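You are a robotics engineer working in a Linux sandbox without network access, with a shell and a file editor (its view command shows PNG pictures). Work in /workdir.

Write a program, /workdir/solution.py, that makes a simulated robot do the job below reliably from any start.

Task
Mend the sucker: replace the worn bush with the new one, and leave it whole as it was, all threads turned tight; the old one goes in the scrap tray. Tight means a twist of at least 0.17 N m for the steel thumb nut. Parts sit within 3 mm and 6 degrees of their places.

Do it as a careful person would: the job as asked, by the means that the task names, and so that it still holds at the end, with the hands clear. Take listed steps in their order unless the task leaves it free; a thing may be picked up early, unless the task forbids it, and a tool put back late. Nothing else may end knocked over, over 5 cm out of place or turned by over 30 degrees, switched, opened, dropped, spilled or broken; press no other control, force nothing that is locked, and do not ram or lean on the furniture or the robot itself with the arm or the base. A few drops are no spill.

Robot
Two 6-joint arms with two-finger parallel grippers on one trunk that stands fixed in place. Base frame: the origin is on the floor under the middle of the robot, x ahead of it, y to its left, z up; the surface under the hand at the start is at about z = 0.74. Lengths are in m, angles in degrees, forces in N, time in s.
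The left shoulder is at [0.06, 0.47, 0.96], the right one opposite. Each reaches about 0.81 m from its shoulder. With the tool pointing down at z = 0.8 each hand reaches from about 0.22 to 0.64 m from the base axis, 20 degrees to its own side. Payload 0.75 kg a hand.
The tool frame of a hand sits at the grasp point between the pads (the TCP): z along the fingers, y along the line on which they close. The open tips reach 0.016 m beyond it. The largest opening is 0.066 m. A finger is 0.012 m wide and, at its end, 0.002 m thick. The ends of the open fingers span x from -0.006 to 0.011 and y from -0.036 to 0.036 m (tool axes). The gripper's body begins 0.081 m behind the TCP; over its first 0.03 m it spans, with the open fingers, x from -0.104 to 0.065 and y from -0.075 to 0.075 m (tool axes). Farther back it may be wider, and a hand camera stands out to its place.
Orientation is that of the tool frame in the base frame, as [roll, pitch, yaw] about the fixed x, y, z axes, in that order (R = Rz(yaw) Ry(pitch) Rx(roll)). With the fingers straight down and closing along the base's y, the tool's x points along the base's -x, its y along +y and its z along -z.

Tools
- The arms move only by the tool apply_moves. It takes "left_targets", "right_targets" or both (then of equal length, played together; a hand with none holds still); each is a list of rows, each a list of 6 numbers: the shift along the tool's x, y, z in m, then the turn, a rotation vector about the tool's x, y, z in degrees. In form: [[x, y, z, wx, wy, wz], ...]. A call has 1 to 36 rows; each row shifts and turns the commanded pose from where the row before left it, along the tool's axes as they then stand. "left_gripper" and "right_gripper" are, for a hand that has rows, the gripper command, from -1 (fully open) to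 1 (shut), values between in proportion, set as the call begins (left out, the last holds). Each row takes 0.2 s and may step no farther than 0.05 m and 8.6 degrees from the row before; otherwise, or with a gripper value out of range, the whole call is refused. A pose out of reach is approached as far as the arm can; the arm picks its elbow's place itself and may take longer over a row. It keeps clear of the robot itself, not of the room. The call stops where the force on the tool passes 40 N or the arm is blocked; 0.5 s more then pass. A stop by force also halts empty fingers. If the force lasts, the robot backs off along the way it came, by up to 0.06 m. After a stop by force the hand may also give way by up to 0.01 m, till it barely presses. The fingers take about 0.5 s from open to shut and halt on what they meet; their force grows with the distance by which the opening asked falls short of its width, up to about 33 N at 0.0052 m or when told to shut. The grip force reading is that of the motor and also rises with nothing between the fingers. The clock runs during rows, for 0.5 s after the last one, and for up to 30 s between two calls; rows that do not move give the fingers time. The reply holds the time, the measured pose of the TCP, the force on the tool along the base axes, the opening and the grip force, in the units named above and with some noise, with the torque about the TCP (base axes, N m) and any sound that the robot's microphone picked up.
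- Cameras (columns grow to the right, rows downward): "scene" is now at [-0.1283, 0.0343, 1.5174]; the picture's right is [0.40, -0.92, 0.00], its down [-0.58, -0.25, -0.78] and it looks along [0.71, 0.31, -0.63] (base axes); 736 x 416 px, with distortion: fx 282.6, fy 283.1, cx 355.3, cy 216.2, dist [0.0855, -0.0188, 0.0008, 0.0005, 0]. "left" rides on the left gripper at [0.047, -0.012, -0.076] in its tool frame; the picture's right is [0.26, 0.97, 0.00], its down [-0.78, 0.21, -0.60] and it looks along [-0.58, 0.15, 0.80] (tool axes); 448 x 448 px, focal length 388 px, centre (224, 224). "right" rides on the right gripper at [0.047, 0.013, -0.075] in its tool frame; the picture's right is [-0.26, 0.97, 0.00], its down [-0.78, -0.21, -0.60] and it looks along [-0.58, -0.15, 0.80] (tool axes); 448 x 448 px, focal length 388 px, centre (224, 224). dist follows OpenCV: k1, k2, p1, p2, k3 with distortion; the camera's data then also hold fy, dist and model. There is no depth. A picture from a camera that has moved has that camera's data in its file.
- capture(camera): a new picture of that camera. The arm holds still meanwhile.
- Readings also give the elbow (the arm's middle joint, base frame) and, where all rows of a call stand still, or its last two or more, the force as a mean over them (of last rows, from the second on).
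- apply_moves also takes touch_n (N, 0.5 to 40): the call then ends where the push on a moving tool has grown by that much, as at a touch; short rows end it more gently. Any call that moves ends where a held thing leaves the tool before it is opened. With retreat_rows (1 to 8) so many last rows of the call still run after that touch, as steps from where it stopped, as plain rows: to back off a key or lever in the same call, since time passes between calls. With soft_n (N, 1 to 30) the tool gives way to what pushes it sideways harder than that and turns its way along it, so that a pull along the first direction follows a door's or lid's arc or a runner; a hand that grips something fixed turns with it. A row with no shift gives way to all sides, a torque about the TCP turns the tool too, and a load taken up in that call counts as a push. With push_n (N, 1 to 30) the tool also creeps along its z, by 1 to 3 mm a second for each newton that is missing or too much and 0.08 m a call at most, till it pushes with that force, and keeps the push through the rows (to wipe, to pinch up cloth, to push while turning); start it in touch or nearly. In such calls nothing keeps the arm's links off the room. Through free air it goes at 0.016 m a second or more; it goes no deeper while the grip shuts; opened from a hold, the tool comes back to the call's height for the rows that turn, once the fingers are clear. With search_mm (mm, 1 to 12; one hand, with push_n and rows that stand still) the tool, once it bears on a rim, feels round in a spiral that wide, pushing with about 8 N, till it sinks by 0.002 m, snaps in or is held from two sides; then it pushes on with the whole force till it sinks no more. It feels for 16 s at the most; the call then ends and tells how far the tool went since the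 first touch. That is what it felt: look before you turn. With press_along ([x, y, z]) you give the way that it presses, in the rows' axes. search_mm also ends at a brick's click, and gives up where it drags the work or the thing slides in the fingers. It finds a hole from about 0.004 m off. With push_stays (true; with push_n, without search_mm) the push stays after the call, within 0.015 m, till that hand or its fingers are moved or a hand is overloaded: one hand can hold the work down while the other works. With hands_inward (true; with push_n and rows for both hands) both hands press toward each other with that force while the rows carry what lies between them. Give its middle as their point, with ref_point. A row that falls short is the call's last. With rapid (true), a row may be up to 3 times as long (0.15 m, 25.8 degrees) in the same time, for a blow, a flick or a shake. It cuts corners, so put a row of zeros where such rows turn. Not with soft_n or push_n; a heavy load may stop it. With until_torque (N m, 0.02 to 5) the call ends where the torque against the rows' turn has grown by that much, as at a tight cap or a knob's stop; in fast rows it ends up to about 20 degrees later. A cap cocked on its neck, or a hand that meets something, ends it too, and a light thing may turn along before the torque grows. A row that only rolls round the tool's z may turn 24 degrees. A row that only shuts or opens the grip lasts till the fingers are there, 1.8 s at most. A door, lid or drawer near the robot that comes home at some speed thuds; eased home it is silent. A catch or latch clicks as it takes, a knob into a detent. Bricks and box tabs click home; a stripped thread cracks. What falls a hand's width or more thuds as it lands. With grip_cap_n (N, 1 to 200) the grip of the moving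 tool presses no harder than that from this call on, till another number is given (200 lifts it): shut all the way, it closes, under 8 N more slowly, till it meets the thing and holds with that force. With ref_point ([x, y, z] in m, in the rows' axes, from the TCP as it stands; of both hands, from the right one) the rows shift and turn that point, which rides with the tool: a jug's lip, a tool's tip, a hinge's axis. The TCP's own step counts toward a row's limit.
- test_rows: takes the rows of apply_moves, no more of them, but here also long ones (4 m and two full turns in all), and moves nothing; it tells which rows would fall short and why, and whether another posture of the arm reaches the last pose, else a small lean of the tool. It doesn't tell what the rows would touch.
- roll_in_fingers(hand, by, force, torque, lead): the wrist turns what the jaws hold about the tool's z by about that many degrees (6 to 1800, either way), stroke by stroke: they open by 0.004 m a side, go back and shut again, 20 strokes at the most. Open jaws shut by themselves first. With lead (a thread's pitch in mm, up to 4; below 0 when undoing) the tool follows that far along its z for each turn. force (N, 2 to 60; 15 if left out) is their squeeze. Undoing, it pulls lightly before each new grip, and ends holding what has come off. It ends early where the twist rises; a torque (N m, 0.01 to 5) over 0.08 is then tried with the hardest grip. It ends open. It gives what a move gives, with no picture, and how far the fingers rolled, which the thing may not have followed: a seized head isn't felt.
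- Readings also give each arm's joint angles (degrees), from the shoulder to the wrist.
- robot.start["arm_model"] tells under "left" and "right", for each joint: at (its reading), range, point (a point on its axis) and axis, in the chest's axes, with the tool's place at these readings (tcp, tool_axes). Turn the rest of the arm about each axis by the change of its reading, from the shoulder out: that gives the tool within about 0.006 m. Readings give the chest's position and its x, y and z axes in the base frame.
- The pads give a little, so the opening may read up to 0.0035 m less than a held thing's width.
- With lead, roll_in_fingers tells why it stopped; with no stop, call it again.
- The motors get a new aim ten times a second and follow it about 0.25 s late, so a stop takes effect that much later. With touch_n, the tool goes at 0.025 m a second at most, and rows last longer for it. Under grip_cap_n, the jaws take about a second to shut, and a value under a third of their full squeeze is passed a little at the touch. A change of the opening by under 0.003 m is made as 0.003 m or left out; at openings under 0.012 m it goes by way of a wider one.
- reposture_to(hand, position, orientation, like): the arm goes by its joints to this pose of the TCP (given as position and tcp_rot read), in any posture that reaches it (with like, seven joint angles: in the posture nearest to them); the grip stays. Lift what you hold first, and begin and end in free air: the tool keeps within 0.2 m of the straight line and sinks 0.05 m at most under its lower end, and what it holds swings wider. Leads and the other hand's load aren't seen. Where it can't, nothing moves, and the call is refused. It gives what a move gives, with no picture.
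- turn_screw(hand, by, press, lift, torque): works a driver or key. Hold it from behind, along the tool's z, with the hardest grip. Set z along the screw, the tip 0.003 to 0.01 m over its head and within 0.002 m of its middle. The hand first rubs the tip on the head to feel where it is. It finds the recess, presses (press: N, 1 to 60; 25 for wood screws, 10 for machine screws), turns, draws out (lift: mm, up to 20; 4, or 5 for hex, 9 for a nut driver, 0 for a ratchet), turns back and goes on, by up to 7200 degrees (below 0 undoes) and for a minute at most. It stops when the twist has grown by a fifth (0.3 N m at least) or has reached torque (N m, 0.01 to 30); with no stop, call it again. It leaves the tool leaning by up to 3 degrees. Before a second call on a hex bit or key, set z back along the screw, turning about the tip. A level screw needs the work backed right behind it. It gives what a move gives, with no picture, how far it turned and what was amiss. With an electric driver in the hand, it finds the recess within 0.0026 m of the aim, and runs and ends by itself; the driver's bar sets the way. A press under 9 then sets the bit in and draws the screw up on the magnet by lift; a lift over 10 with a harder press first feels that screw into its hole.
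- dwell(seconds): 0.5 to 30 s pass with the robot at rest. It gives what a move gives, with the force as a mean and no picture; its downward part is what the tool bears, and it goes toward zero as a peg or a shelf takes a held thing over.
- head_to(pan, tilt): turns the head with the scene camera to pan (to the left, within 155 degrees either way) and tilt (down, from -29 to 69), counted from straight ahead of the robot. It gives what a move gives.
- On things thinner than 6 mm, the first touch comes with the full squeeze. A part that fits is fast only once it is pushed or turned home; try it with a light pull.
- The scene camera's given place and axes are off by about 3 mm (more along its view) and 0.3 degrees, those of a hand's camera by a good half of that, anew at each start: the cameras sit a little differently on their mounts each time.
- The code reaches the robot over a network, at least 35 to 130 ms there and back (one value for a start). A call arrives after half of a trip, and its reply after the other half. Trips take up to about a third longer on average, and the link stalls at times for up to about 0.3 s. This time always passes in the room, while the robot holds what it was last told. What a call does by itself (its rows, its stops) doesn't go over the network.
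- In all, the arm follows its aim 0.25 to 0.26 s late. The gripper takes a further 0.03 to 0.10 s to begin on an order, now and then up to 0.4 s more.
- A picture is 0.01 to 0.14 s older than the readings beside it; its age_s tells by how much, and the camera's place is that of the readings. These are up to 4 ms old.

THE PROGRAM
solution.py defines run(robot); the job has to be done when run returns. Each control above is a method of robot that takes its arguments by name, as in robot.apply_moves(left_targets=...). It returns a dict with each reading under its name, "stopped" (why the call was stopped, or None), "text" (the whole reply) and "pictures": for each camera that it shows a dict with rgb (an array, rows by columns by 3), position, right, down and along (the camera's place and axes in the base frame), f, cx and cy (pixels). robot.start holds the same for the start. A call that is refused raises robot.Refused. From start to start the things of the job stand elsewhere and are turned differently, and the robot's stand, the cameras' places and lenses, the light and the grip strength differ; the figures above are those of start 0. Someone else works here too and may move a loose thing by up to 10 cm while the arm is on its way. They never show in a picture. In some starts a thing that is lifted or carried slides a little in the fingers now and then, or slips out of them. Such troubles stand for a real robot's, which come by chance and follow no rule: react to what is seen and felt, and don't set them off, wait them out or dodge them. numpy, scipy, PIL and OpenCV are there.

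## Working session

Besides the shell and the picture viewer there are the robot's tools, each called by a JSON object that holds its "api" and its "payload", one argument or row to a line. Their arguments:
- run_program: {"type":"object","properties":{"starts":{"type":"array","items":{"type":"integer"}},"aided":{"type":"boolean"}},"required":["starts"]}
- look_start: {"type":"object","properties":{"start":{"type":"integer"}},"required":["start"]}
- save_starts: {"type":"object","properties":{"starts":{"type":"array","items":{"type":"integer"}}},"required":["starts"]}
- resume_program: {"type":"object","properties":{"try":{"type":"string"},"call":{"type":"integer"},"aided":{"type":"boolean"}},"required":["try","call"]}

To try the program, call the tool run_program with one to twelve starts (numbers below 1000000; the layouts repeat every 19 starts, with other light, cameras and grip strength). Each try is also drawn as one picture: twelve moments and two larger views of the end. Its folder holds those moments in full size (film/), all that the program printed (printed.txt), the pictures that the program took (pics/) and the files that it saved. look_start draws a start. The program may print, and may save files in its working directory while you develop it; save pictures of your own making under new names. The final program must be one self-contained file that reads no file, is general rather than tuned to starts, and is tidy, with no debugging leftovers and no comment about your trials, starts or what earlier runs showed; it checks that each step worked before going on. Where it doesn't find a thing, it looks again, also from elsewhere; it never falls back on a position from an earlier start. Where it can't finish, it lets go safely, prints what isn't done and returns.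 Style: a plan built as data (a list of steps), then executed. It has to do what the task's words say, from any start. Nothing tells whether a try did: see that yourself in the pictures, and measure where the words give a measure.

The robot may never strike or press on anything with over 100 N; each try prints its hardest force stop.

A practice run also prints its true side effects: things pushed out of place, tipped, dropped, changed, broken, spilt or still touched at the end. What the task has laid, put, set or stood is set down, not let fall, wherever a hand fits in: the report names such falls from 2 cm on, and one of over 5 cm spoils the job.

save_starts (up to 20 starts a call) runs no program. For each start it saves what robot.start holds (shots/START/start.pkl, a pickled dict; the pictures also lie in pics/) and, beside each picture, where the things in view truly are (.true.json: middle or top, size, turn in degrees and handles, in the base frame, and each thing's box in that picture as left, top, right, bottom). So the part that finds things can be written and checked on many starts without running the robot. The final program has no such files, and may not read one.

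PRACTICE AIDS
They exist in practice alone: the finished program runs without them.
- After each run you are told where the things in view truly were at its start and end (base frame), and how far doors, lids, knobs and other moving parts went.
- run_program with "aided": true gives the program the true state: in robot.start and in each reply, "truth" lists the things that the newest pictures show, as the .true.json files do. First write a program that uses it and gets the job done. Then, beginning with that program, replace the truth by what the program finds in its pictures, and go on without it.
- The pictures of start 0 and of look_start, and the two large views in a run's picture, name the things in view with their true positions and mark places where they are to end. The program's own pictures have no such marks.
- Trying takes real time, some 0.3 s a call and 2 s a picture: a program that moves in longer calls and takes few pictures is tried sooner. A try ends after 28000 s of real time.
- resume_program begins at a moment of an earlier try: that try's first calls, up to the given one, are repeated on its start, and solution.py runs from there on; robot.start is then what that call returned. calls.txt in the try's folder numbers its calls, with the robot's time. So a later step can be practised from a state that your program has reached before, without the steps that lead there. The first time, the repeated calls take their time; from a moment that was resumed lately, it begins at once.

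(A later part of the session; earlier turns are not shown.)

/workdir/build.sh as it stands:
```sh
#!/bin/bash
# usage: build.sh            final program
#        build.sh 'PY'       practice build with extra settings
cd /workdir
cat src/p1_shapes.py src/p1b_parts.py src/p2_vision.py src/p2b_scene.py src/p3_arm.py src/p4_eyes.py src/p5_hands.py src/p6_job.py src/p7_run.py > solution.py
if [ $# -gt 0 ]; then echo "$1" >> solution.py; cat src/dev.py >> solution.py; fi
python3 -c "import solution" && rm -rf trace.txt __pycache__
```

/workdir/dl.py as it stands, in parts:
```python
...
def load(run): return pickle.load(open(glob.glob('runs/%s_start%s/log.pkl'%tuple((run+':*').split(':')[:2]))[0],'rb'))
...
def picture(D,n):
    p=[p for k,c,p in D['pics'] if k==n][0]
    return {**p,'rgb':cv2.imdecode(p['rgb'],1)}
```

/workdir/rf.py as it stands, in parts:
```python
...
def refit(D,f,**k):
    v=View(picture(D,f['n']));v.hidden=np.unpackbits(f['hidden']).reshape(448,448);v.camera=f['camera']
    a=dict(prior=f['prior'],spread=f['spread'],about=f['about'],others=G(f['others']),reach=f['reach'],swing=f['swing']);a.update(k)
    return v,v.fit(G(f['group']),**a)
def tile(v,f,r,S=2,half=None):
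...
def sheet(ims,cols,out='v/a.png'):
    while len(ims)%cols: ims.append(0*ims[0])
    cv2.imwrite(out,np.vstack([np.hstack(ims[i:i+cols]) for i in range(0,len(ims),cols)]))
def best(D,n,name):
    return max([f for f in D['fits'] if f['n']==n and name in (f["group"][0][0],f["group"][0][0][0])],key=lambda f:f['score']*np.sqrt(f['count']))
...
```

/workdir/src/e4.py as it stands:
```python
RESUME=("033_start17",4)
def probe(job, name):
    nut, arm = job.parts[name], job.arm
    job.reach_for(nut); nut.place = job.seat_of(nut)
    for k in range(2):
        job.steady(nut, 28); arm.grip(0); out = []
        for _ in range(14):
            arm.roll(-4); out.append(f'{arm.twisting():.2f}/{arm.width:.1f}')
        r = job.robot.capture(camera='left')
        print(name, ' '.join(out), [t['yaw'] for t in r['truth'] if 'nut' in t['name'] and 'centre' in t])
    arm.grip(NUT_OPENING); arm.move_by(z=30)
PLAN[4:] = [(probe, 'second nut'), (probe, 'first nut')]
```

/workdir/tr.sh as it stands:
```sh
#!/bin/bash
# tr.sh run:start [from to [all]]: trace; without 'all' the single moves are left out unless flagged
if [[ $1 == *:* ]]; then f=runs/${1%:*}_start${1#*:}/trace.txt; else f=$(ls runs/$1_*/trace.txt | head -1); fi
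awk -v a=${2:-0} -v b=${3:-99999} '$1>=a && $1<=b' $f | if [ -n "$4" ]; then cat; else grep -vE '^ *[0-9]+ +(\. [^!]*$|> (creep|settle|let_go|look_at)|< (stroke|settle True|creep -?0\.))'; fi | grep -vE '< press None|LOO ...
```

```bash
cd /workdir && sed -i 's/"033_start17",4/"033_start17",5/; s/^PLAN.*/PLAN[5:] = [(probe, "second nut")]/; s/range(2)/range(3)/' src/e4.py && ./build.sh "$(cat src/e4.py)"
```

```text
(no output)
```

{"api": "resume_program", "payload": {
  "try": "033_start17",
  "call": 168,
  "aided": true
}}

```text
start 17: the program ran to its end; ended at 308 s after 67 calls; force stops 0; side effects: none; picture: runs/035_start17/film.png
truly, at the start (base frame, m): new bush middle [0.621, 0.075, 0.755], turned 72.0 degrees; blue cover plate middle [0.54, 0.17, 0.804], turned -90.0 degrees; steel thumb nut middle [0.54, 0.215, 0.814], turned -90.0 degrees; steel thumb nut middle [0.54, 0.125, 0.814], turned -90.0 degrees; red sucker cup middle [0.54, 0.17, 0.847], turned -90.0 degrees; scrap tray top [0.487, 0.043, 0.744], turned -56.0 degrees; scrap tray middle [0.487, 0.043, 0.752], turned -56.0 degrees
truly, at the end (base frame, m): 
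second nut -0.12/23.0 -0.11/22.7 -0.23/22.7 -0.32/22.7 -0.39/22.9 -0.30/22.9 -0.24/22.9 -0.14/22.7 -0.12/22.5 -0.19/22.3 -0.35/22.3 -0.34/22.7 -0.38/22.9 -0.25/23.0 []
second nut -0.10/22.9 -0.10/22.7 -0.26/22.5 -0.40/22.7 -0.38/22.7 -0.28/22.9 -0.23/22.9 -0.17/22.7 -0.14/22.5 -0.25/22.3 -0.38/22.5 -0.42/22.7 -0.36/22.9 -0.31/23.2 []
second nut -0.14/22.9 -0.15/22.7 -0.24/22.5 -0.39/22.5 -0.35/22.7 -0.36/22.9 -0.28/22.9 -0.24/22.7 -0.14/22.5 -0.23/22.3 -0.39/22.3 -0.45/22.7 -0.41/22.9 -0.38/23.0 []
The sucker is mended, and the worn bush is in the scrap tray.

calls 235 pictures 5 real 77 clock 307.8
```

```bash
cd /workdir && python3 - <<'E'
from rf import *
ims=[]
for run,n,name in (('033:3',377,'NUT'),('033:17',918,'CUP')):
    D=load(run)
    fs=[f for f in D['fits'] if f['n']==n and f['group'][0][0][0]==name and f['count']>60]
    f=max(fs,key=lambda f:f['score']*f['count']**.8);v,r=refit(D,f);ims.append(tile(v,f,r,1))
D=load('033:7')
n=[f['n'] for f in D['fits'] if f['group'][0][0][0]=='BUSH' and f['n']>443][0];f=best(D,n,'BUSH');v,r=refit(D,f);ims.append(tile(v,f,r,1))
sheet(ims,3)
E
./tr.sh 033:17 892 935 | cut -c1-150 | head -40; ./tr.sh 033:7 0 16 | cut -c1-150;  ./tr.sh 033:7 443 475 | cut -c1-150
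```

```text
892 < sight 0.45/613 corr [0.2 0 -0] [0.1 0 0]
892 < locate ring True 0.77/90 foot [0.3 0.4 85.6] mid [0.3 0.4] tilt 0.1 | true [1 1] foot 85 tilt 0
892 == 14 @call 892 clock 1237.1
892 ##### snap_on cup
892 > carry_to_pin cup
892 < stance (-31.58,3)
892 > reach_for cup 3
892 < stance (-31.09,3)
894 < sight 0.58/530 corr [0.8 -0.4 -0.3] [0 0.1 -0]
894 < locate cup False 0.04/142 foot [-69.2 -104.5 -1.1] mid [-69.2 -104.5] tilt 0.3 | true [-123 -90] foot 0 tilt 0
894 < scan cup True 0.71/115 foot [-123.3 -89 -2.3] mid [-123.4 -88.9] tilt 1.2 | true [-123 -90] foot 0 tilt 0
894 < stance (-23.83,3)
896 < sight 0.44/251 corr [0.4 -0.2 -1] [0 -0.1 0]
896 < locate cup True 0.72/145 foot [-122.3 -89.3 -2.4] mid [-122.3 -89.4] tilt 0.5 | true [-123 -90] foot 0 tilt 0
898 < sight 0.44/157 corr [0.2 -0.2 0.1] [0 0 0.1]
898 < locate cup True 0.71/146 foot [-122.2 -89.5 -2] mid [-122.2 -89.3] tilt 1.6 | true [-123 -90] foot 0 tilt 0
904 < see_held cup 0.30/83 MISSED moved [0 0 -0] [0 0 0] foot [-123.9 -92.8 15.8] tilt 1.0 | true [-126 -94] foot 17 tilt 6
904 < stance (-31.58,3)
905 > thread_on cup 4
906 < see_held cup 0.35/82 MISSED moved [0 0 -0] [0 0 0] foot [-2.8 -0.2 121.7] tilt 0.4 | true [-4 0] foot 122 tilt 6
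906 < sight 0.46/639 corr [0.1 0.3 0.1] [0.1 0.1 -0]
906 < locate piston True 0.53/36 foot [-0.1 -0.1 24] mid [0 0.5] tilt 0.7 | true [0 0] foot 16 tilt 0
913 < see_held cup 0.73/96 moved [-0.3 0.7 2.4] [3.7 1.8 -0] foot [-1.3 1.6 113.5] tilt 4.1 | true [-1 1] foot 113 tilt 4
913 < sight 0.46/585 corr [-0.1 0 -0.1] [0 0.1 -0]
913 < locate piston True 0.47/37 foot [-0.1 0 24.4] mid [-0.3 0] tilt 0.3 | true [0 0] foot 16 tilt 0
916 > press_on cup 18
916 < stance (-31.38,6)
918 < sight 0.46/587 corr [0.2 0 -0.1] [0 -0.1 -0.1]
918 < locate cup False 0.17/128 foot [-1.4 1.5 113.4] mid [-0.8 1.4] tilt 4.1 | true [-20 14] foot 68 tilt 180
918 < press_on RAISED Trouble the cup is not on its pin
918 STEP RAISED the cup is not on its pin
918 > recover
921 > retrieve cup
923 < sight 0.52/860 corr [-0.4 0.1 0.1] [0 -0.1 -0.1]
923 < locate cup False 0.19/133 foot [-1.4 1.5 113.4] mid [-0.8 1.4] tilt 4.1 | true [-20 14] foot 68 tilt 180
923 > search cup
925 < sight 0.56/984 corr [-0.1 0 -0.1] [-0.1 -0.2 0]
925 < scan cup True REST -66 0.50/122 foot [-14.4 72.8 -0.7] mid [-14.4 72.9] tilt 0.3 | true [-20 14] foot 68 tilt 180
925 ##### snap_on cup
925 > carry_to_pin cup
0 == 0 @call 0 clock 0.0
0 ##### survey
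4 > calibrate
6 < sight 0.82/1246 corr [-3.9 -6.4 -1.6] [0.3 -3 -3.3]
7 < find_mount True 0.98/141
9 < sight 0.74/1233 corr [0.5 -0.5 0.5] [-0.2 -0.1 0]
11 < sight 0.79/1163 corr [0 -0.5 -0.3] [0 0 0]
11 > search new bush
13 < sight 0.80/1225 corr [0.4 -0.3 0.3] [0 0 -0]
13 < scan new bush False 0.47/276 
16 < sight 0.78/1292 corr [0.5 -0.5 -0.6] [0.1 0 -0]
16 < scan new bush True 0.75/152 foot [30.6 56.8 -1] mid [30.6 56.9] tilt 0.3 | true [31 56] foot 0 tilt 0
16 == 1 @call 16 clock 44.7
16 ##### take_off cup
16 > reach_for cup 0
16 < stance (-32.66,6)
443 < sight 0.77/729 corr [0.1 -0.2 0.2] [0 0 0]
443 < locate piston True 0.76/214 foot [-0.2 -0.1 16] mid [0.1 0.6] tilt 1.0 | true [0 0] foot 16 tilt 1
443 == 9 @call 443 clock 671.1
443 ##### put_on new bush
443 > carry_to_pin new bush
443 < stance (-40.67,6)
443 > reach_for new bush 6
443 < stance (-32.28,18)
445 < scan new bush True 0.75/225 foot [31 55.8 0.4] mid [31 55.8] tilt 0.1 | true [31 56] foot 0 tilt 0
447 < locate new bush True 0.64/204 foot [31.2 55.8 0.6] mid [31.2 55.8] tilt 0.2 | true [31 56] foot 0 tilt 0
455 < creep 11.52
455 < stance (-32.38,18)
458 < locate new bush True 0.75/225 foot [31.2 55.9 0.7] mid [31.2 55.9] tilt 0.1 | true [31 56] foot 0 tilt 0
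460 < locate new bush True 0.68/200 foot [31.1 55.8 0.5] mid [31.2 55.8] tilt 0.2 | true [31 56] foot 0 tilt 0
468 < creep 11.04
468 < stance (-32.37,18)
470 < sight 0.88/41 corr [-0.1 0.5 -0.4] [0 0 -0]
470 < locate new bush True 0.72/222 foot [30.8 55.9 0.2] mid [30.8 55.9] tilt 0.0 | true [31 56] foot 0 tilt 0
472 < locate new bush True 0.69/162 foot [30.6 55.5 0.3] mid [30.6 55.6] tilt 0.2 | true [31 56] foot 0 tilt 0
```

View /workdir/v/a.png

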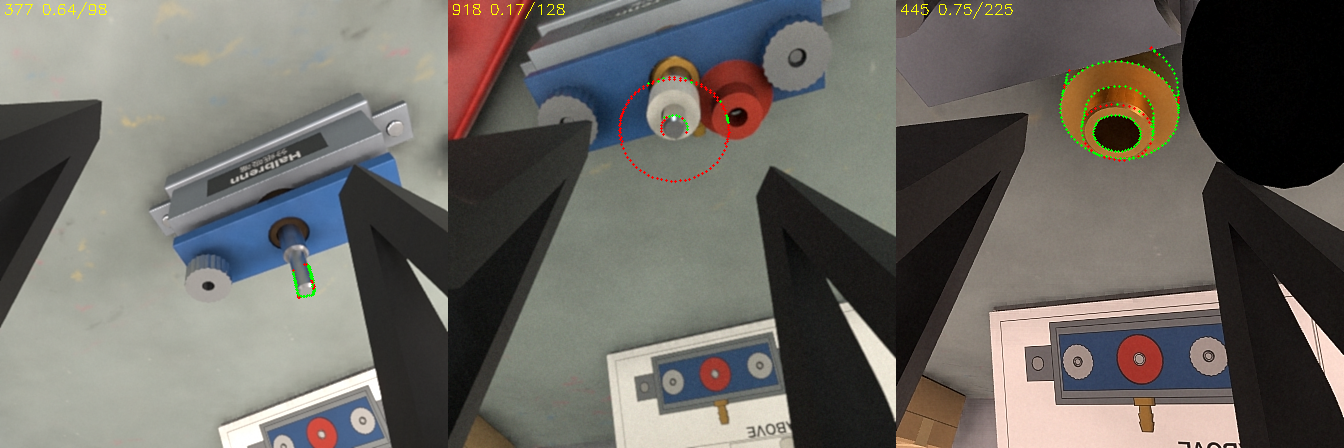

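```bash
cd /workdir && ./tr.sh 033:7 443 457 all | sed -E 's/ Tz [^ ]+//' | cut -c1-130 | grep pads; python3 - <<'E'
from rf import *
D=load('033:7')
ims=[picture(D,n)['rgb'][...,::-1].copy() for n in (16,447,460)]
sheet(ims,3)
E
```

```text
444 pads [28.9 55 44.5] hd -32 lag [0 -1.2 -0.1 -0.3 0.3 -0] eff -9.1 w 49.0 g 0 F [2 -1 5] tw -0.03 
446 pads [28.7 59.3 32] hd -32 lag [-0.3 -1.9 0 -0.2 0.2 0.5] eff -13.6 w 49.0 g 0 F [-9 6 10] tw 0.09 
448 pads [30.9 60 31.4] hd -32 lag [-0.5 -1.5 -0.2 0 0.3 0.1] eff -10.9 w 49.0 g 0 F [2 -1 6] tw 0.03 
449 pads [30.9 60.5 30.5] hd -31 lag [-0.7 -1.6 -0.6 0.2 -0.5 0.8] eff -11.4 w 49.0 g 0 F [5 -3 6] tw 0.21 
450 pads [30.5 60.1 30.5] hd -31 lag [-0.7 -1.7 -0.9 0.3 -0.9 1.6] eff -12.7 w 49.0 g 0 F [9 -4 7] tw 0.34 
451 pads [30.2 59.8 30.3] hd -30 lag [-0.7 -1.8 -1.2 0.5 -1.2 2.6] eff -12.8 w 49.0 g 0 F [9 -4 7] tw 0.50 
452 pads [29.6 59.4 30.3] hd -30 lag [-0.7 -2 -1 0.3 -1.5 3.5] eff -15.0 w 49.0 g 0 F [6 -3 5] tw 0.66 
453 pads [28.9 59.2 30.3] hd -29 lag [-0.7 -2.4 -1.2 0.3 -1.1 2.9] eff -17.6 w 49.0 g 0 F [12 -6 11] tw 0.57 
454 pads [28.9 59.3 30.2] hd -29 lag [-0.7 -2 -1 0.1 -0.8 2.6] eff -14.5 w 49.0 g 0 F [20 -10 8] tw 0.46 
455 pads [28.9 59.3 30.2] hd -29 lag [-0.7 -2 -1 0.1 -0.8 2.5] eff -14.5 w 49.0 g 0 F [20 -12 8] tw 0.45 
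457 pads [29.4 54.7 46.1] hd -32 lag [-0.1 -1.2 -0.2 0 0.3 -0] eff -8.6 w 49.0 g 0 F [2 -1 4] tw -0.00 
```

View /workdir/v/a.png

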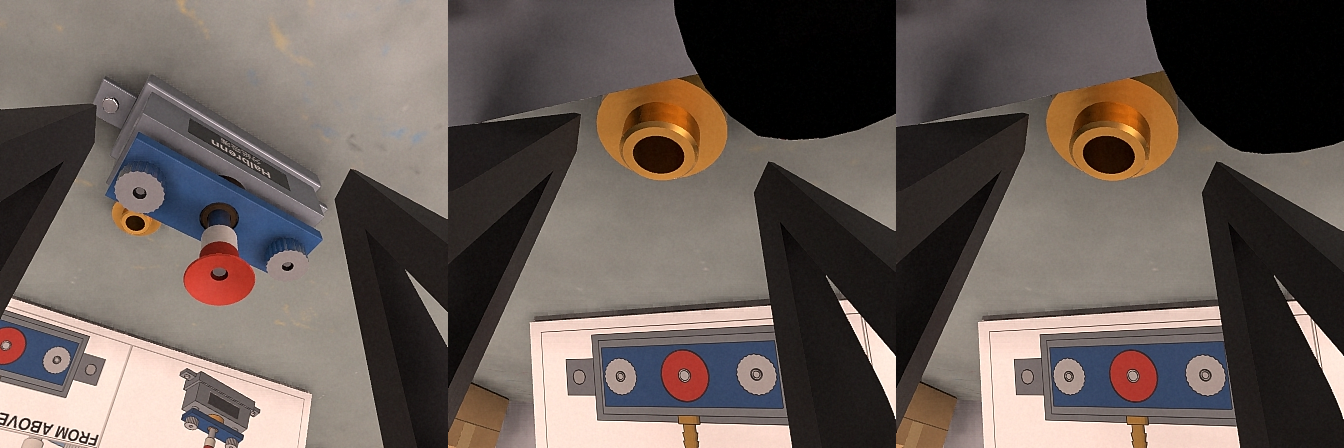

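```bash
cd /workdir && cat build.sh && wc -l src/*.py && cat src/p1_shapes.py src/p1b_parts.py
```

```text
#!/bin/bash
# usage: build.sh            final program
#        build.sh 'PY'       practice build with extra settings
cd /workdir
cat src/p1_shapes.py src/p1b_parts.py src/p2_vision.py src/p2b_scene.py src/p3_arm.py src/p4_eyes.py src/p5_hands.py src/p6_job.py src/p7_run.py > solution.py
if [ $# -gt 0 ]; then echo "$1" >> solution.py; cat src/dev.py >> solution.py; fi
python3 -c "import solution" && rm -rf trace.txt __pycache__
    60 src/base0.py
   169 src/dev.py
    22 src/e1.py
    43 src/e2.py
    44 src/e3.py
    12 src/e4.py
   236 src/p1_shapes.py
   118 src/p1b_parts.py
   186 src/p2_vision.py
    65 src/p2b_scene.py
   354 src/p3_arm.py
   174 src/p4_eyes.py
   319 src/p5_hands.py
   259 src/p6_job.py
    27 src/p7_run.py
   136 src/vis0.py
    27 src/x1.py
    84 src/x_job0.py
  2335 total
"""Mend the sucker: strip it, swap the worn bush for the new one, and build it up again.

Lengths are in mm. The arm's readings are corrected by fitting edge models of the sucker and its
parts to the hand camera's pictures; contact is told by the hand falling behind its command.
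"""
import copy

import cv2
import numpy as np
from scipy.spatial.transform import Rotation

TABLE = 740.0
UP = np.array([0.0, 0.0, 1.0])
PADS, TIPS = np.array([2.0, 0.0, 12.0]), np.array([2.9, 0.0, 16.0])


class Trouble(Exception):
    """A step could not be done."""


class Slip(Trouble):
    """The part has left the fingers."""


# ---------------------------------------------------------------- poses

def pose(rot=np.eye(3), at=(0, 0, 0)):
    out = np.eye(4)
    out[:3, :3], out[:3, 3] = rot, at
    return out


def shift(x=0.0, y=0.0, z=0.0):
    return pose(at=(x, y, z))


def expm(vector):
    return cv2.Rodrigues(np.asarray(vector, float))[0]


def logm(rot):
    return Rotation.from_matrix(rot).as_rotvec()


def yawed(degrees, at=(0, 0, 0)):
    return pose(expm(UP * np.radians(degrees)), at)


def yaw_of(frame):
    return np.degrees(np.arctan2(frame[1, 0], frame[0, 0]))


def wrap(degrees, period=360):
    return (degrees + period / 2) % period - period / 2


def inv(frame):
    return pose(frame[:3, :3].T, -frame[:3, :3].T @ frame[:3, 3])


def apply(frame, points):
    return points @ frame[:3, :3].T + frame[:3, 3]


def twist(step, about):
    """The motion by step (shift, rotation vector) about a point."""
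    rot = expm(step[3:])
    return pose(rot, about - rot @ about + step[:3])


def nudged(frame, step):
    """The frame moved by step (shift, rotation vector in world axes) about its own origin."""
    return pose(expm(step[3:]) @ frame[:3, :3], frame[:3, 3] + step[:3])


def gap(to, start):
    """The step that takes start to `to`, as nudged uses it."""
    return np.r_[to[:3, 3] - start[:3, 3], logm(to[:3, :3] @ start[:3, :3].T)]


def leaning(lean):
    """Tool axes with the fingers down and leaning by so many degrees toward +x, camera behind."""
    return expm([0, -np.radians(lean), 0]) @ np.diag([-1.0, 1.0, -1.0])


def cross_matrix(v):
    return np.cross(np.eye(3), v)


# ---------------------------------------------------------------- shapes
# A shape tells which points are inside it, and lists its edges as rows (point, direction).

def circle(x, z, radius, step=1.5):
    a = np.linspace(0, 2 * np.pi, max(14, int(2 * np.pi * radius / step)), endpoint=False)
    return np.c_[x + radius * np.cos(a), radius * np.sin(a), 0 * a + z, -np.sin(a), np.cos(a), 0 * a]


def line(a, b, step=2.5):
    a, b = np.array(a, float), np.array(b, float)
    length = np.linalg.norm(b - a)
    n = max(2, int(length / step))
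    return np.c_[a + np.outer((np.arange(n) + 0.5) / n, b - a), np.tile((b - a) / length, (n, 1))]


def moved_edges(frame, edges):
    return np.c_[apply(frame, edges[:, :3]), edges[:, 3:] @ frame[:3, :3].T]


class Round:
    """A turned shape: (radius, height) from the foot up, with a bore, standing at x."""

    def __init__(self, profile, bore=0.0, x=0.0, mouth=None):
        self.r, self.z = np.array(profile, float).T
        self.bore, self.x = bore, x
        self.mouth = self.z[-1] if mouth is None else mouth

    def inside(self, points, margin=0.25):
        r, z = np.hypot(points[..., 0] - self.x, points[..., 1]), points[..., 2]
        outer = np.minimum(np.interp(z - margin, self.z, self.r), np.interp(z + margin, self.z, self.r))
        inner = self.bore + margin if self.bore else -1
        if self.mouth < self.z[-1]:
            inner = np.interp(z + margin, [self.mouth, self.z[-1]], [inner, self.r[-1] - 1])
        return (z > self.z[0] + margin) & (z < self.z[-1] - margin) & (r < outer - margin) & (r > inner)

    def edges(self, eye):
        out = [circle(self.x, z, r) for r, z in zip(self.r, self.z)]
        if self.bore:
            out += [circle(self.x, z, self.bore, 1.0) for z in (self.z[0], self.mouth)]
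        away, bearing = np.hypot(eye[0] - self.x, eye[1]), np.arctan2(eye[1], eye[0] - self.x)
        for r0, r1, z0, z1 in zip(self.r, self.r[1:], self.z, self.z[1:]):
            if z1 - z0 < 1.5:
                continue
            k = (r0 + (r1 - r0) * (eye[2] - z0) / (z1 - z0)) / away
            if abs(k) < 0.98:
                for a in (bearing + np.arccos(k), bearing - np.arccos(k)):
                    c, s = np.cos(a), np.sin(a)
                    out.append(line([self.x + r0 * c, r0 * s, z0], [self.x + r1 * c, r1 * s, z1], 1.2))
        return out


class Block:
    """A box about the z axis, with upright holes (x, radius)."""

    def __init__(self, half_x, half_y, foot, top, holes=()):
        self.low, self.high = np.array([-half_x, -half_y, foot]), np.array([half_x, half_y, top])
        self.holes = holes

    def inside(self, points, margin=0.25):
        out = ((points > self.low + margin) & (points < self.high - margin)).all(-1)
        for x, radius in self.holes:
            out &= np.hypot(points[..., 0] - x, points[..., 1]) > radius + margin
        return out

    def edges(self, eye):
        (x0, y0, foot), (x1, y1, top) = self.low, self.high
        corners = [(x0, y0), (x1, y0), (x1, y1), (x0, y1)]
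        out = [circle(x, top, radius, 1.0) for x, radius in self.holes]
        for p, q in zip(corners, corners[1:] + corners[:1]):
            out += [line([*p, foot], [*q, foot]), line([*p, top], [*q, top]), line([*p, foot], [*p, top])]
        return out


class Laid:
    """A shape in another pose."""

    def __init__(self, shape, frame):
        self.shape, self.frame = shape, frame

    def inside(self, points):
        return self.shape.inside(apply(inv(self.frame), points))

    def edges(self, eye):
        return [moved_edges(self.frame, np.vstack(self.shape.edges(apply(inv(self.frame), eye))))]


class Outline:
    """Bare edges, given by their ends; they hide nothing."""

    def __init__(self, lines, step=2.0):
        self.lines = [line(a, b, step) for a, b in lines]

    def inside(self, points):
        return np.zeros(points.shape[:-1], bool)

    def edges(self, eye):
        return self.lines


def loop(corners):
    return Outline(zip(corners, corners[1:] + corners[:1]))


def finger_corners(width, side, back=-55.0):
    """Corners of one finger in the tool frame: four at its tip, four farther back."""
    tip = np.array([[7.6, 0, 16], [7.6, 3.6, 16], [-1.8, 0, 16], [-1.8, 3.6, 16]])
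    root = np.array([[15.1, 3.5, -20], [15.1, 18.5, -20], [-14.7, 3.5, -20], [-14.7, 18.5, -20]])
    corners = np.vstack([tip, tip + (root - tip) * (16 - back) / 36])
    return (corners + [0, width / 2, 0]) * [1, side, 1]


def finger_outline(width):
    both = [finger_corners(width, side, -20.0) for side in (-1, 1)]
    return Outline([(c[i], c[j]) for c in both for i, j in ((1, 5), (2, 6), (0, 2))], 1.0)



# ---------------------------------------------------------------- colours

def ratios(rgb):
    """Red over green and green over blue, as logarithms."""
    logs = np.log(np.asarray(rgb, np.float32) + 8)
    return logs[..., 0] - logs[..., 1], logs[..., 1] - logs[..., 2]


def red(rgb):
    warm, yellow = ratios(rgb)
    return (warm > 0.45) & (yellow < 0.6 * warm)


def blue(rgb):
    warm, yellow = ratios(rgb)
    return (warm + yellow < -0.45) & (yellow < -0.15)


def brass(rgb):
    warm, yellow = ratios(rgb)
    return (yellow > 0.4) & (warm > 0.05) & (warm < 0.8 * yellow)


def brown(rgb):
    warm, yellow = ratios(rgb)
    return (warm + yellow > 0.3) & (np.asarray(rgb)[..., 0] < 150) & ~red(rgb)


def plain(rgb):
    return ~(red(rgb) | blue(rgb) | brass(rgb))


# ---------------------------------------------------------------- the sucker and its parts
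# The sucker's frame: on the bench under the piston, x along the cover plate, the label facing -y.
# A part's frame: at the middle of its foot.

STUD_X, STUD_TOP, PISTON_TOP, THREAD_LENGTH, THREAD_PITCH = 45.0, 78.6, 109.0, 6.0, 1.0
BODY = [Block(59.8, 24, 16.7, 50, [(0, 12.5)]), Block(64.2, 27.2, 0, 16.7), Block(86.5, 11.5, 0, 6.2),
        loop([(-35, -24.1, 23), (35, -24.1, 23), (35, -24.1, 43), (-35, -24.1, 43)])]
BODY += [Round([(6.9, 50), (6.9, 60.4), (2.8, 60.5), (2.8, STUD_TOP - 0.9), (1.9, STUD_TOP)], x=x)
         for x in (-STUD_X, STUD_X)]
PISTON = Round([(6, 14), (6, 68.6), (5, 69.6), (4, 69.7), (4, 92), (3, 93)])
CUP = Round([(9.3, 0), (9.3, 10), (16, 15), (16, 16.6)], 4.0, mouth=12.2)
RING = Round([(9.05, 0), (9.05, 13.2)], 4.3)
NUT = Round([(9.7, 0), (11.8, 1), (11.8, 12.1)], 3.1)
PLATE = Block(58, 19, 0, 7.6, [(0, 10.5), (-STUD_X, 3.5), (STUD_X, 3.5)])
BUSH = Round([(12, 0), (12, 12), (17, 12.1), (17, 22.1), (9.9, 22.2), (9.9, 30)], 6.5)

# The tilts of its axis at which a shape can lie on the bench.
TILTS = {CUP: (66, -66, -180), RING: (-90,), NUT: (90, -90, -180), BUSH: (67, -67, 90, -90, 132, -132, -180)}

# What the hand has to keep clear of: (x, y, half length, half width, rounding, top).
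BODY_BULK = [(0, 0, 64, 27, 0, 17), (0, 0, 87, 12, 0, 11), (0, 0, 60, 24, 0, 50), (0, 0, 2, 36, 4, 42)]
BODY_BULK += [(x, 0, 0, 0, radius, top) for x in (-STUD_X, STUD_X) for radius, top in ((7, 61), (3, 79))]
BULKS = {PISTON: [(0, 0, 0, 0, 6, 70), (0, 0, 0, 0, 4, 93)], PLATE: [(0, 0, 58, 19, 0, 8)]}
TRAY_BULK = [(0, 0, 0, 0, 75, 26)]
DECOY_BULK = [(0, 0, 0, 0, 5, 10)]
TRAY_FLOOR = TABLE + 4


class Part:
    """A part and how it is handled.

    level is the height at which the pads take it, seat its place on the sucker and pin the height
    of what it slides over there. swing is how far the hand may be turned from the sucker's x axis.
    A firm part is known to sit still on the sucker, and serves as a landmark. A lost one has been
    dropped, and of a doubtful one it has yet to be seen from near by which way up it is.
    """

    def __init__(self, name, form, colour, width, level, seat, pin, swing, force, wiggle):
        self.name, self.form, self.colour, self.width, self.level = name, form, colour, width, level
        self.seat, self.pin, self.swing, self.force, self.wiggle = seat, pin, swing, force, wiggle
        self.waist = 2 * form.r.min() if form is CUP else width
        self.tilts = (0, *TILTS.get(form, ()))
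        self.place = None
        self.mounted = self.firm = self.lost = self.doubtful = False
        self.lay(0)

    def lay(self, tilt):
        """Take the part as lying with its axis tilted so far toward +x; its frame stays level."""
        outline = np.vstack(self.form.edges(np.array([50.0, 0, 1000])))[:, :3]
        self.tilt, self.rest, self.grip = tilt, np.eye(4), self.level
        if tilt:
            turn = pose(expm([0, np.radians(tilt), 0])) @ shift(z=-self.level)
            self.rest = shift(z=-apply(turn, outline)[:, 2].min()) @ turn
            self.grip = max(8, self.level if tilt == -180 else apply(self.rest, UP * self.level)[2])
        outline = apply(self.rest, outline)
        self.shapes = [Laid(self.form, self.rest)]
        self.round = self.form is not PLATE and tilt % 180 == 0
        self.height, self.radius = outline[:, 2].max(), np.hypot(*outline[:, :2].T).max()
        self.middle = UP * self.height / 2
        self.bulk = BULKS.get(self.form, [(0, 0, 0, 0, self.radius, self.height)])

    def standing(self):
        """A copy of the part as it is when upright."""
        other = copy.copy(self)
        other.lay(0)
        return other

    def hold(self, lean):
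        """The part's pose in the tool frame when it is taken with the fingers leaning so."""
        rot = leaning(lean)
        return inv(pose(rot, UP * self.grip - rot @ PADS))

    def face(self):
        """Points just under the part's upper side."""
        form = self.form
        if form is PLATE:
            return np.array([(x, y, self.height) for x in range(-50, 51, 10) for y in (-14, 14)], float)
        rings = [circle(0, z, (np.interp(z, form.z, form.r) + form.bore) / 2)[:, :3]
                 for z in np.linspace(form.z[0] + 2, form.z[-1] - 2, 3)]
        points = apply(self.rest, np.vstack(rings))
        return points[points[:, 2] >= np.percentile(points[:, 2], 75)]


def make_parts():
    parts = [Part("piston", PISTON, plain, 8, 88, shift(z=16), 50, 90, 12, 8),
             Part("cup", CUP, red, 32, 12, shift(z=99), PISTON_TOP, 90, 32, 0),
             Part("ring", RING, plain, 18, 8, shift(z=85.6), PISTON_TOP, 90, 10, 8),
             Part("first nut", NUT, plain, 23.6, 7.5, shift(-STUD_X, 0, 68.1), STUD_TOP, 35, 6, 0),
             Part("second nut", NUT, plain, 23.6, 7.5, shift(STUD_X, 0, 68.1), STUD_TOP, 35, 6, 0),
             Part("plate", PLATE, blue, 38, 5.5, shift(z=60.5), STUD_TOP, 0, 12, 1.5),
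             Part("worn bush", BUSH, brown, 34, 18, shift(z=38), PISTON_TOP, 50, 30, 8),
             Part("new bush", BUSH, brass, 34, 18, shift(z=38), PISTON_TOP, 50, 26, 8)]
    return {part.name: part for part in parts}


def hand_points(opening):
    """Points on the fingers and on the underside of the gripper, in the tool frame."""
    corners = [finger_corners(opening, side) for side in (-1, 1)]
    ends = np.vstack([np.stack([c[:4], c[4:]], 1) for c in corners])
    ends = np.vstack([ends, (ends[[0, 1, 4, 5]] + ends[[2, 3, 6, 7]]) / 2])
    points = [np.linspace(tip, root, 15) for tip, root in ends]
    for x0, x1, half, z in ((-30, 30, 75, -81), (30, 66, 30, -70), (-104, -30, 35, -88)):
        points.append([(x, y, z) for x in np.linspace(x0, x1, 7) for y in np.linspace(-half, half, half // 5)])
    return np.vstack(points)


def distance_to(points, obstacles):
    """How far each point is from the nearest of the obstacles, given as (bulk, place)."""
    out = np.full(len(points), np.inf)
    for bulk, place in obstacles:
        local = apply(inv(place), points)
        for x, y, half_x, half_y, rounding, top in bulk:
            aside = np.maximum(np.abs(local[:, :2] - [x, y]) - [half_x, half_y], 0)
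            aside = np.maximum(np.hypot(*aside.T) - rounding, 0)
            out = np.minimum(out, np.hypot(aside, np.maximum(local[:, 2] - top, 0)))
    return out
```

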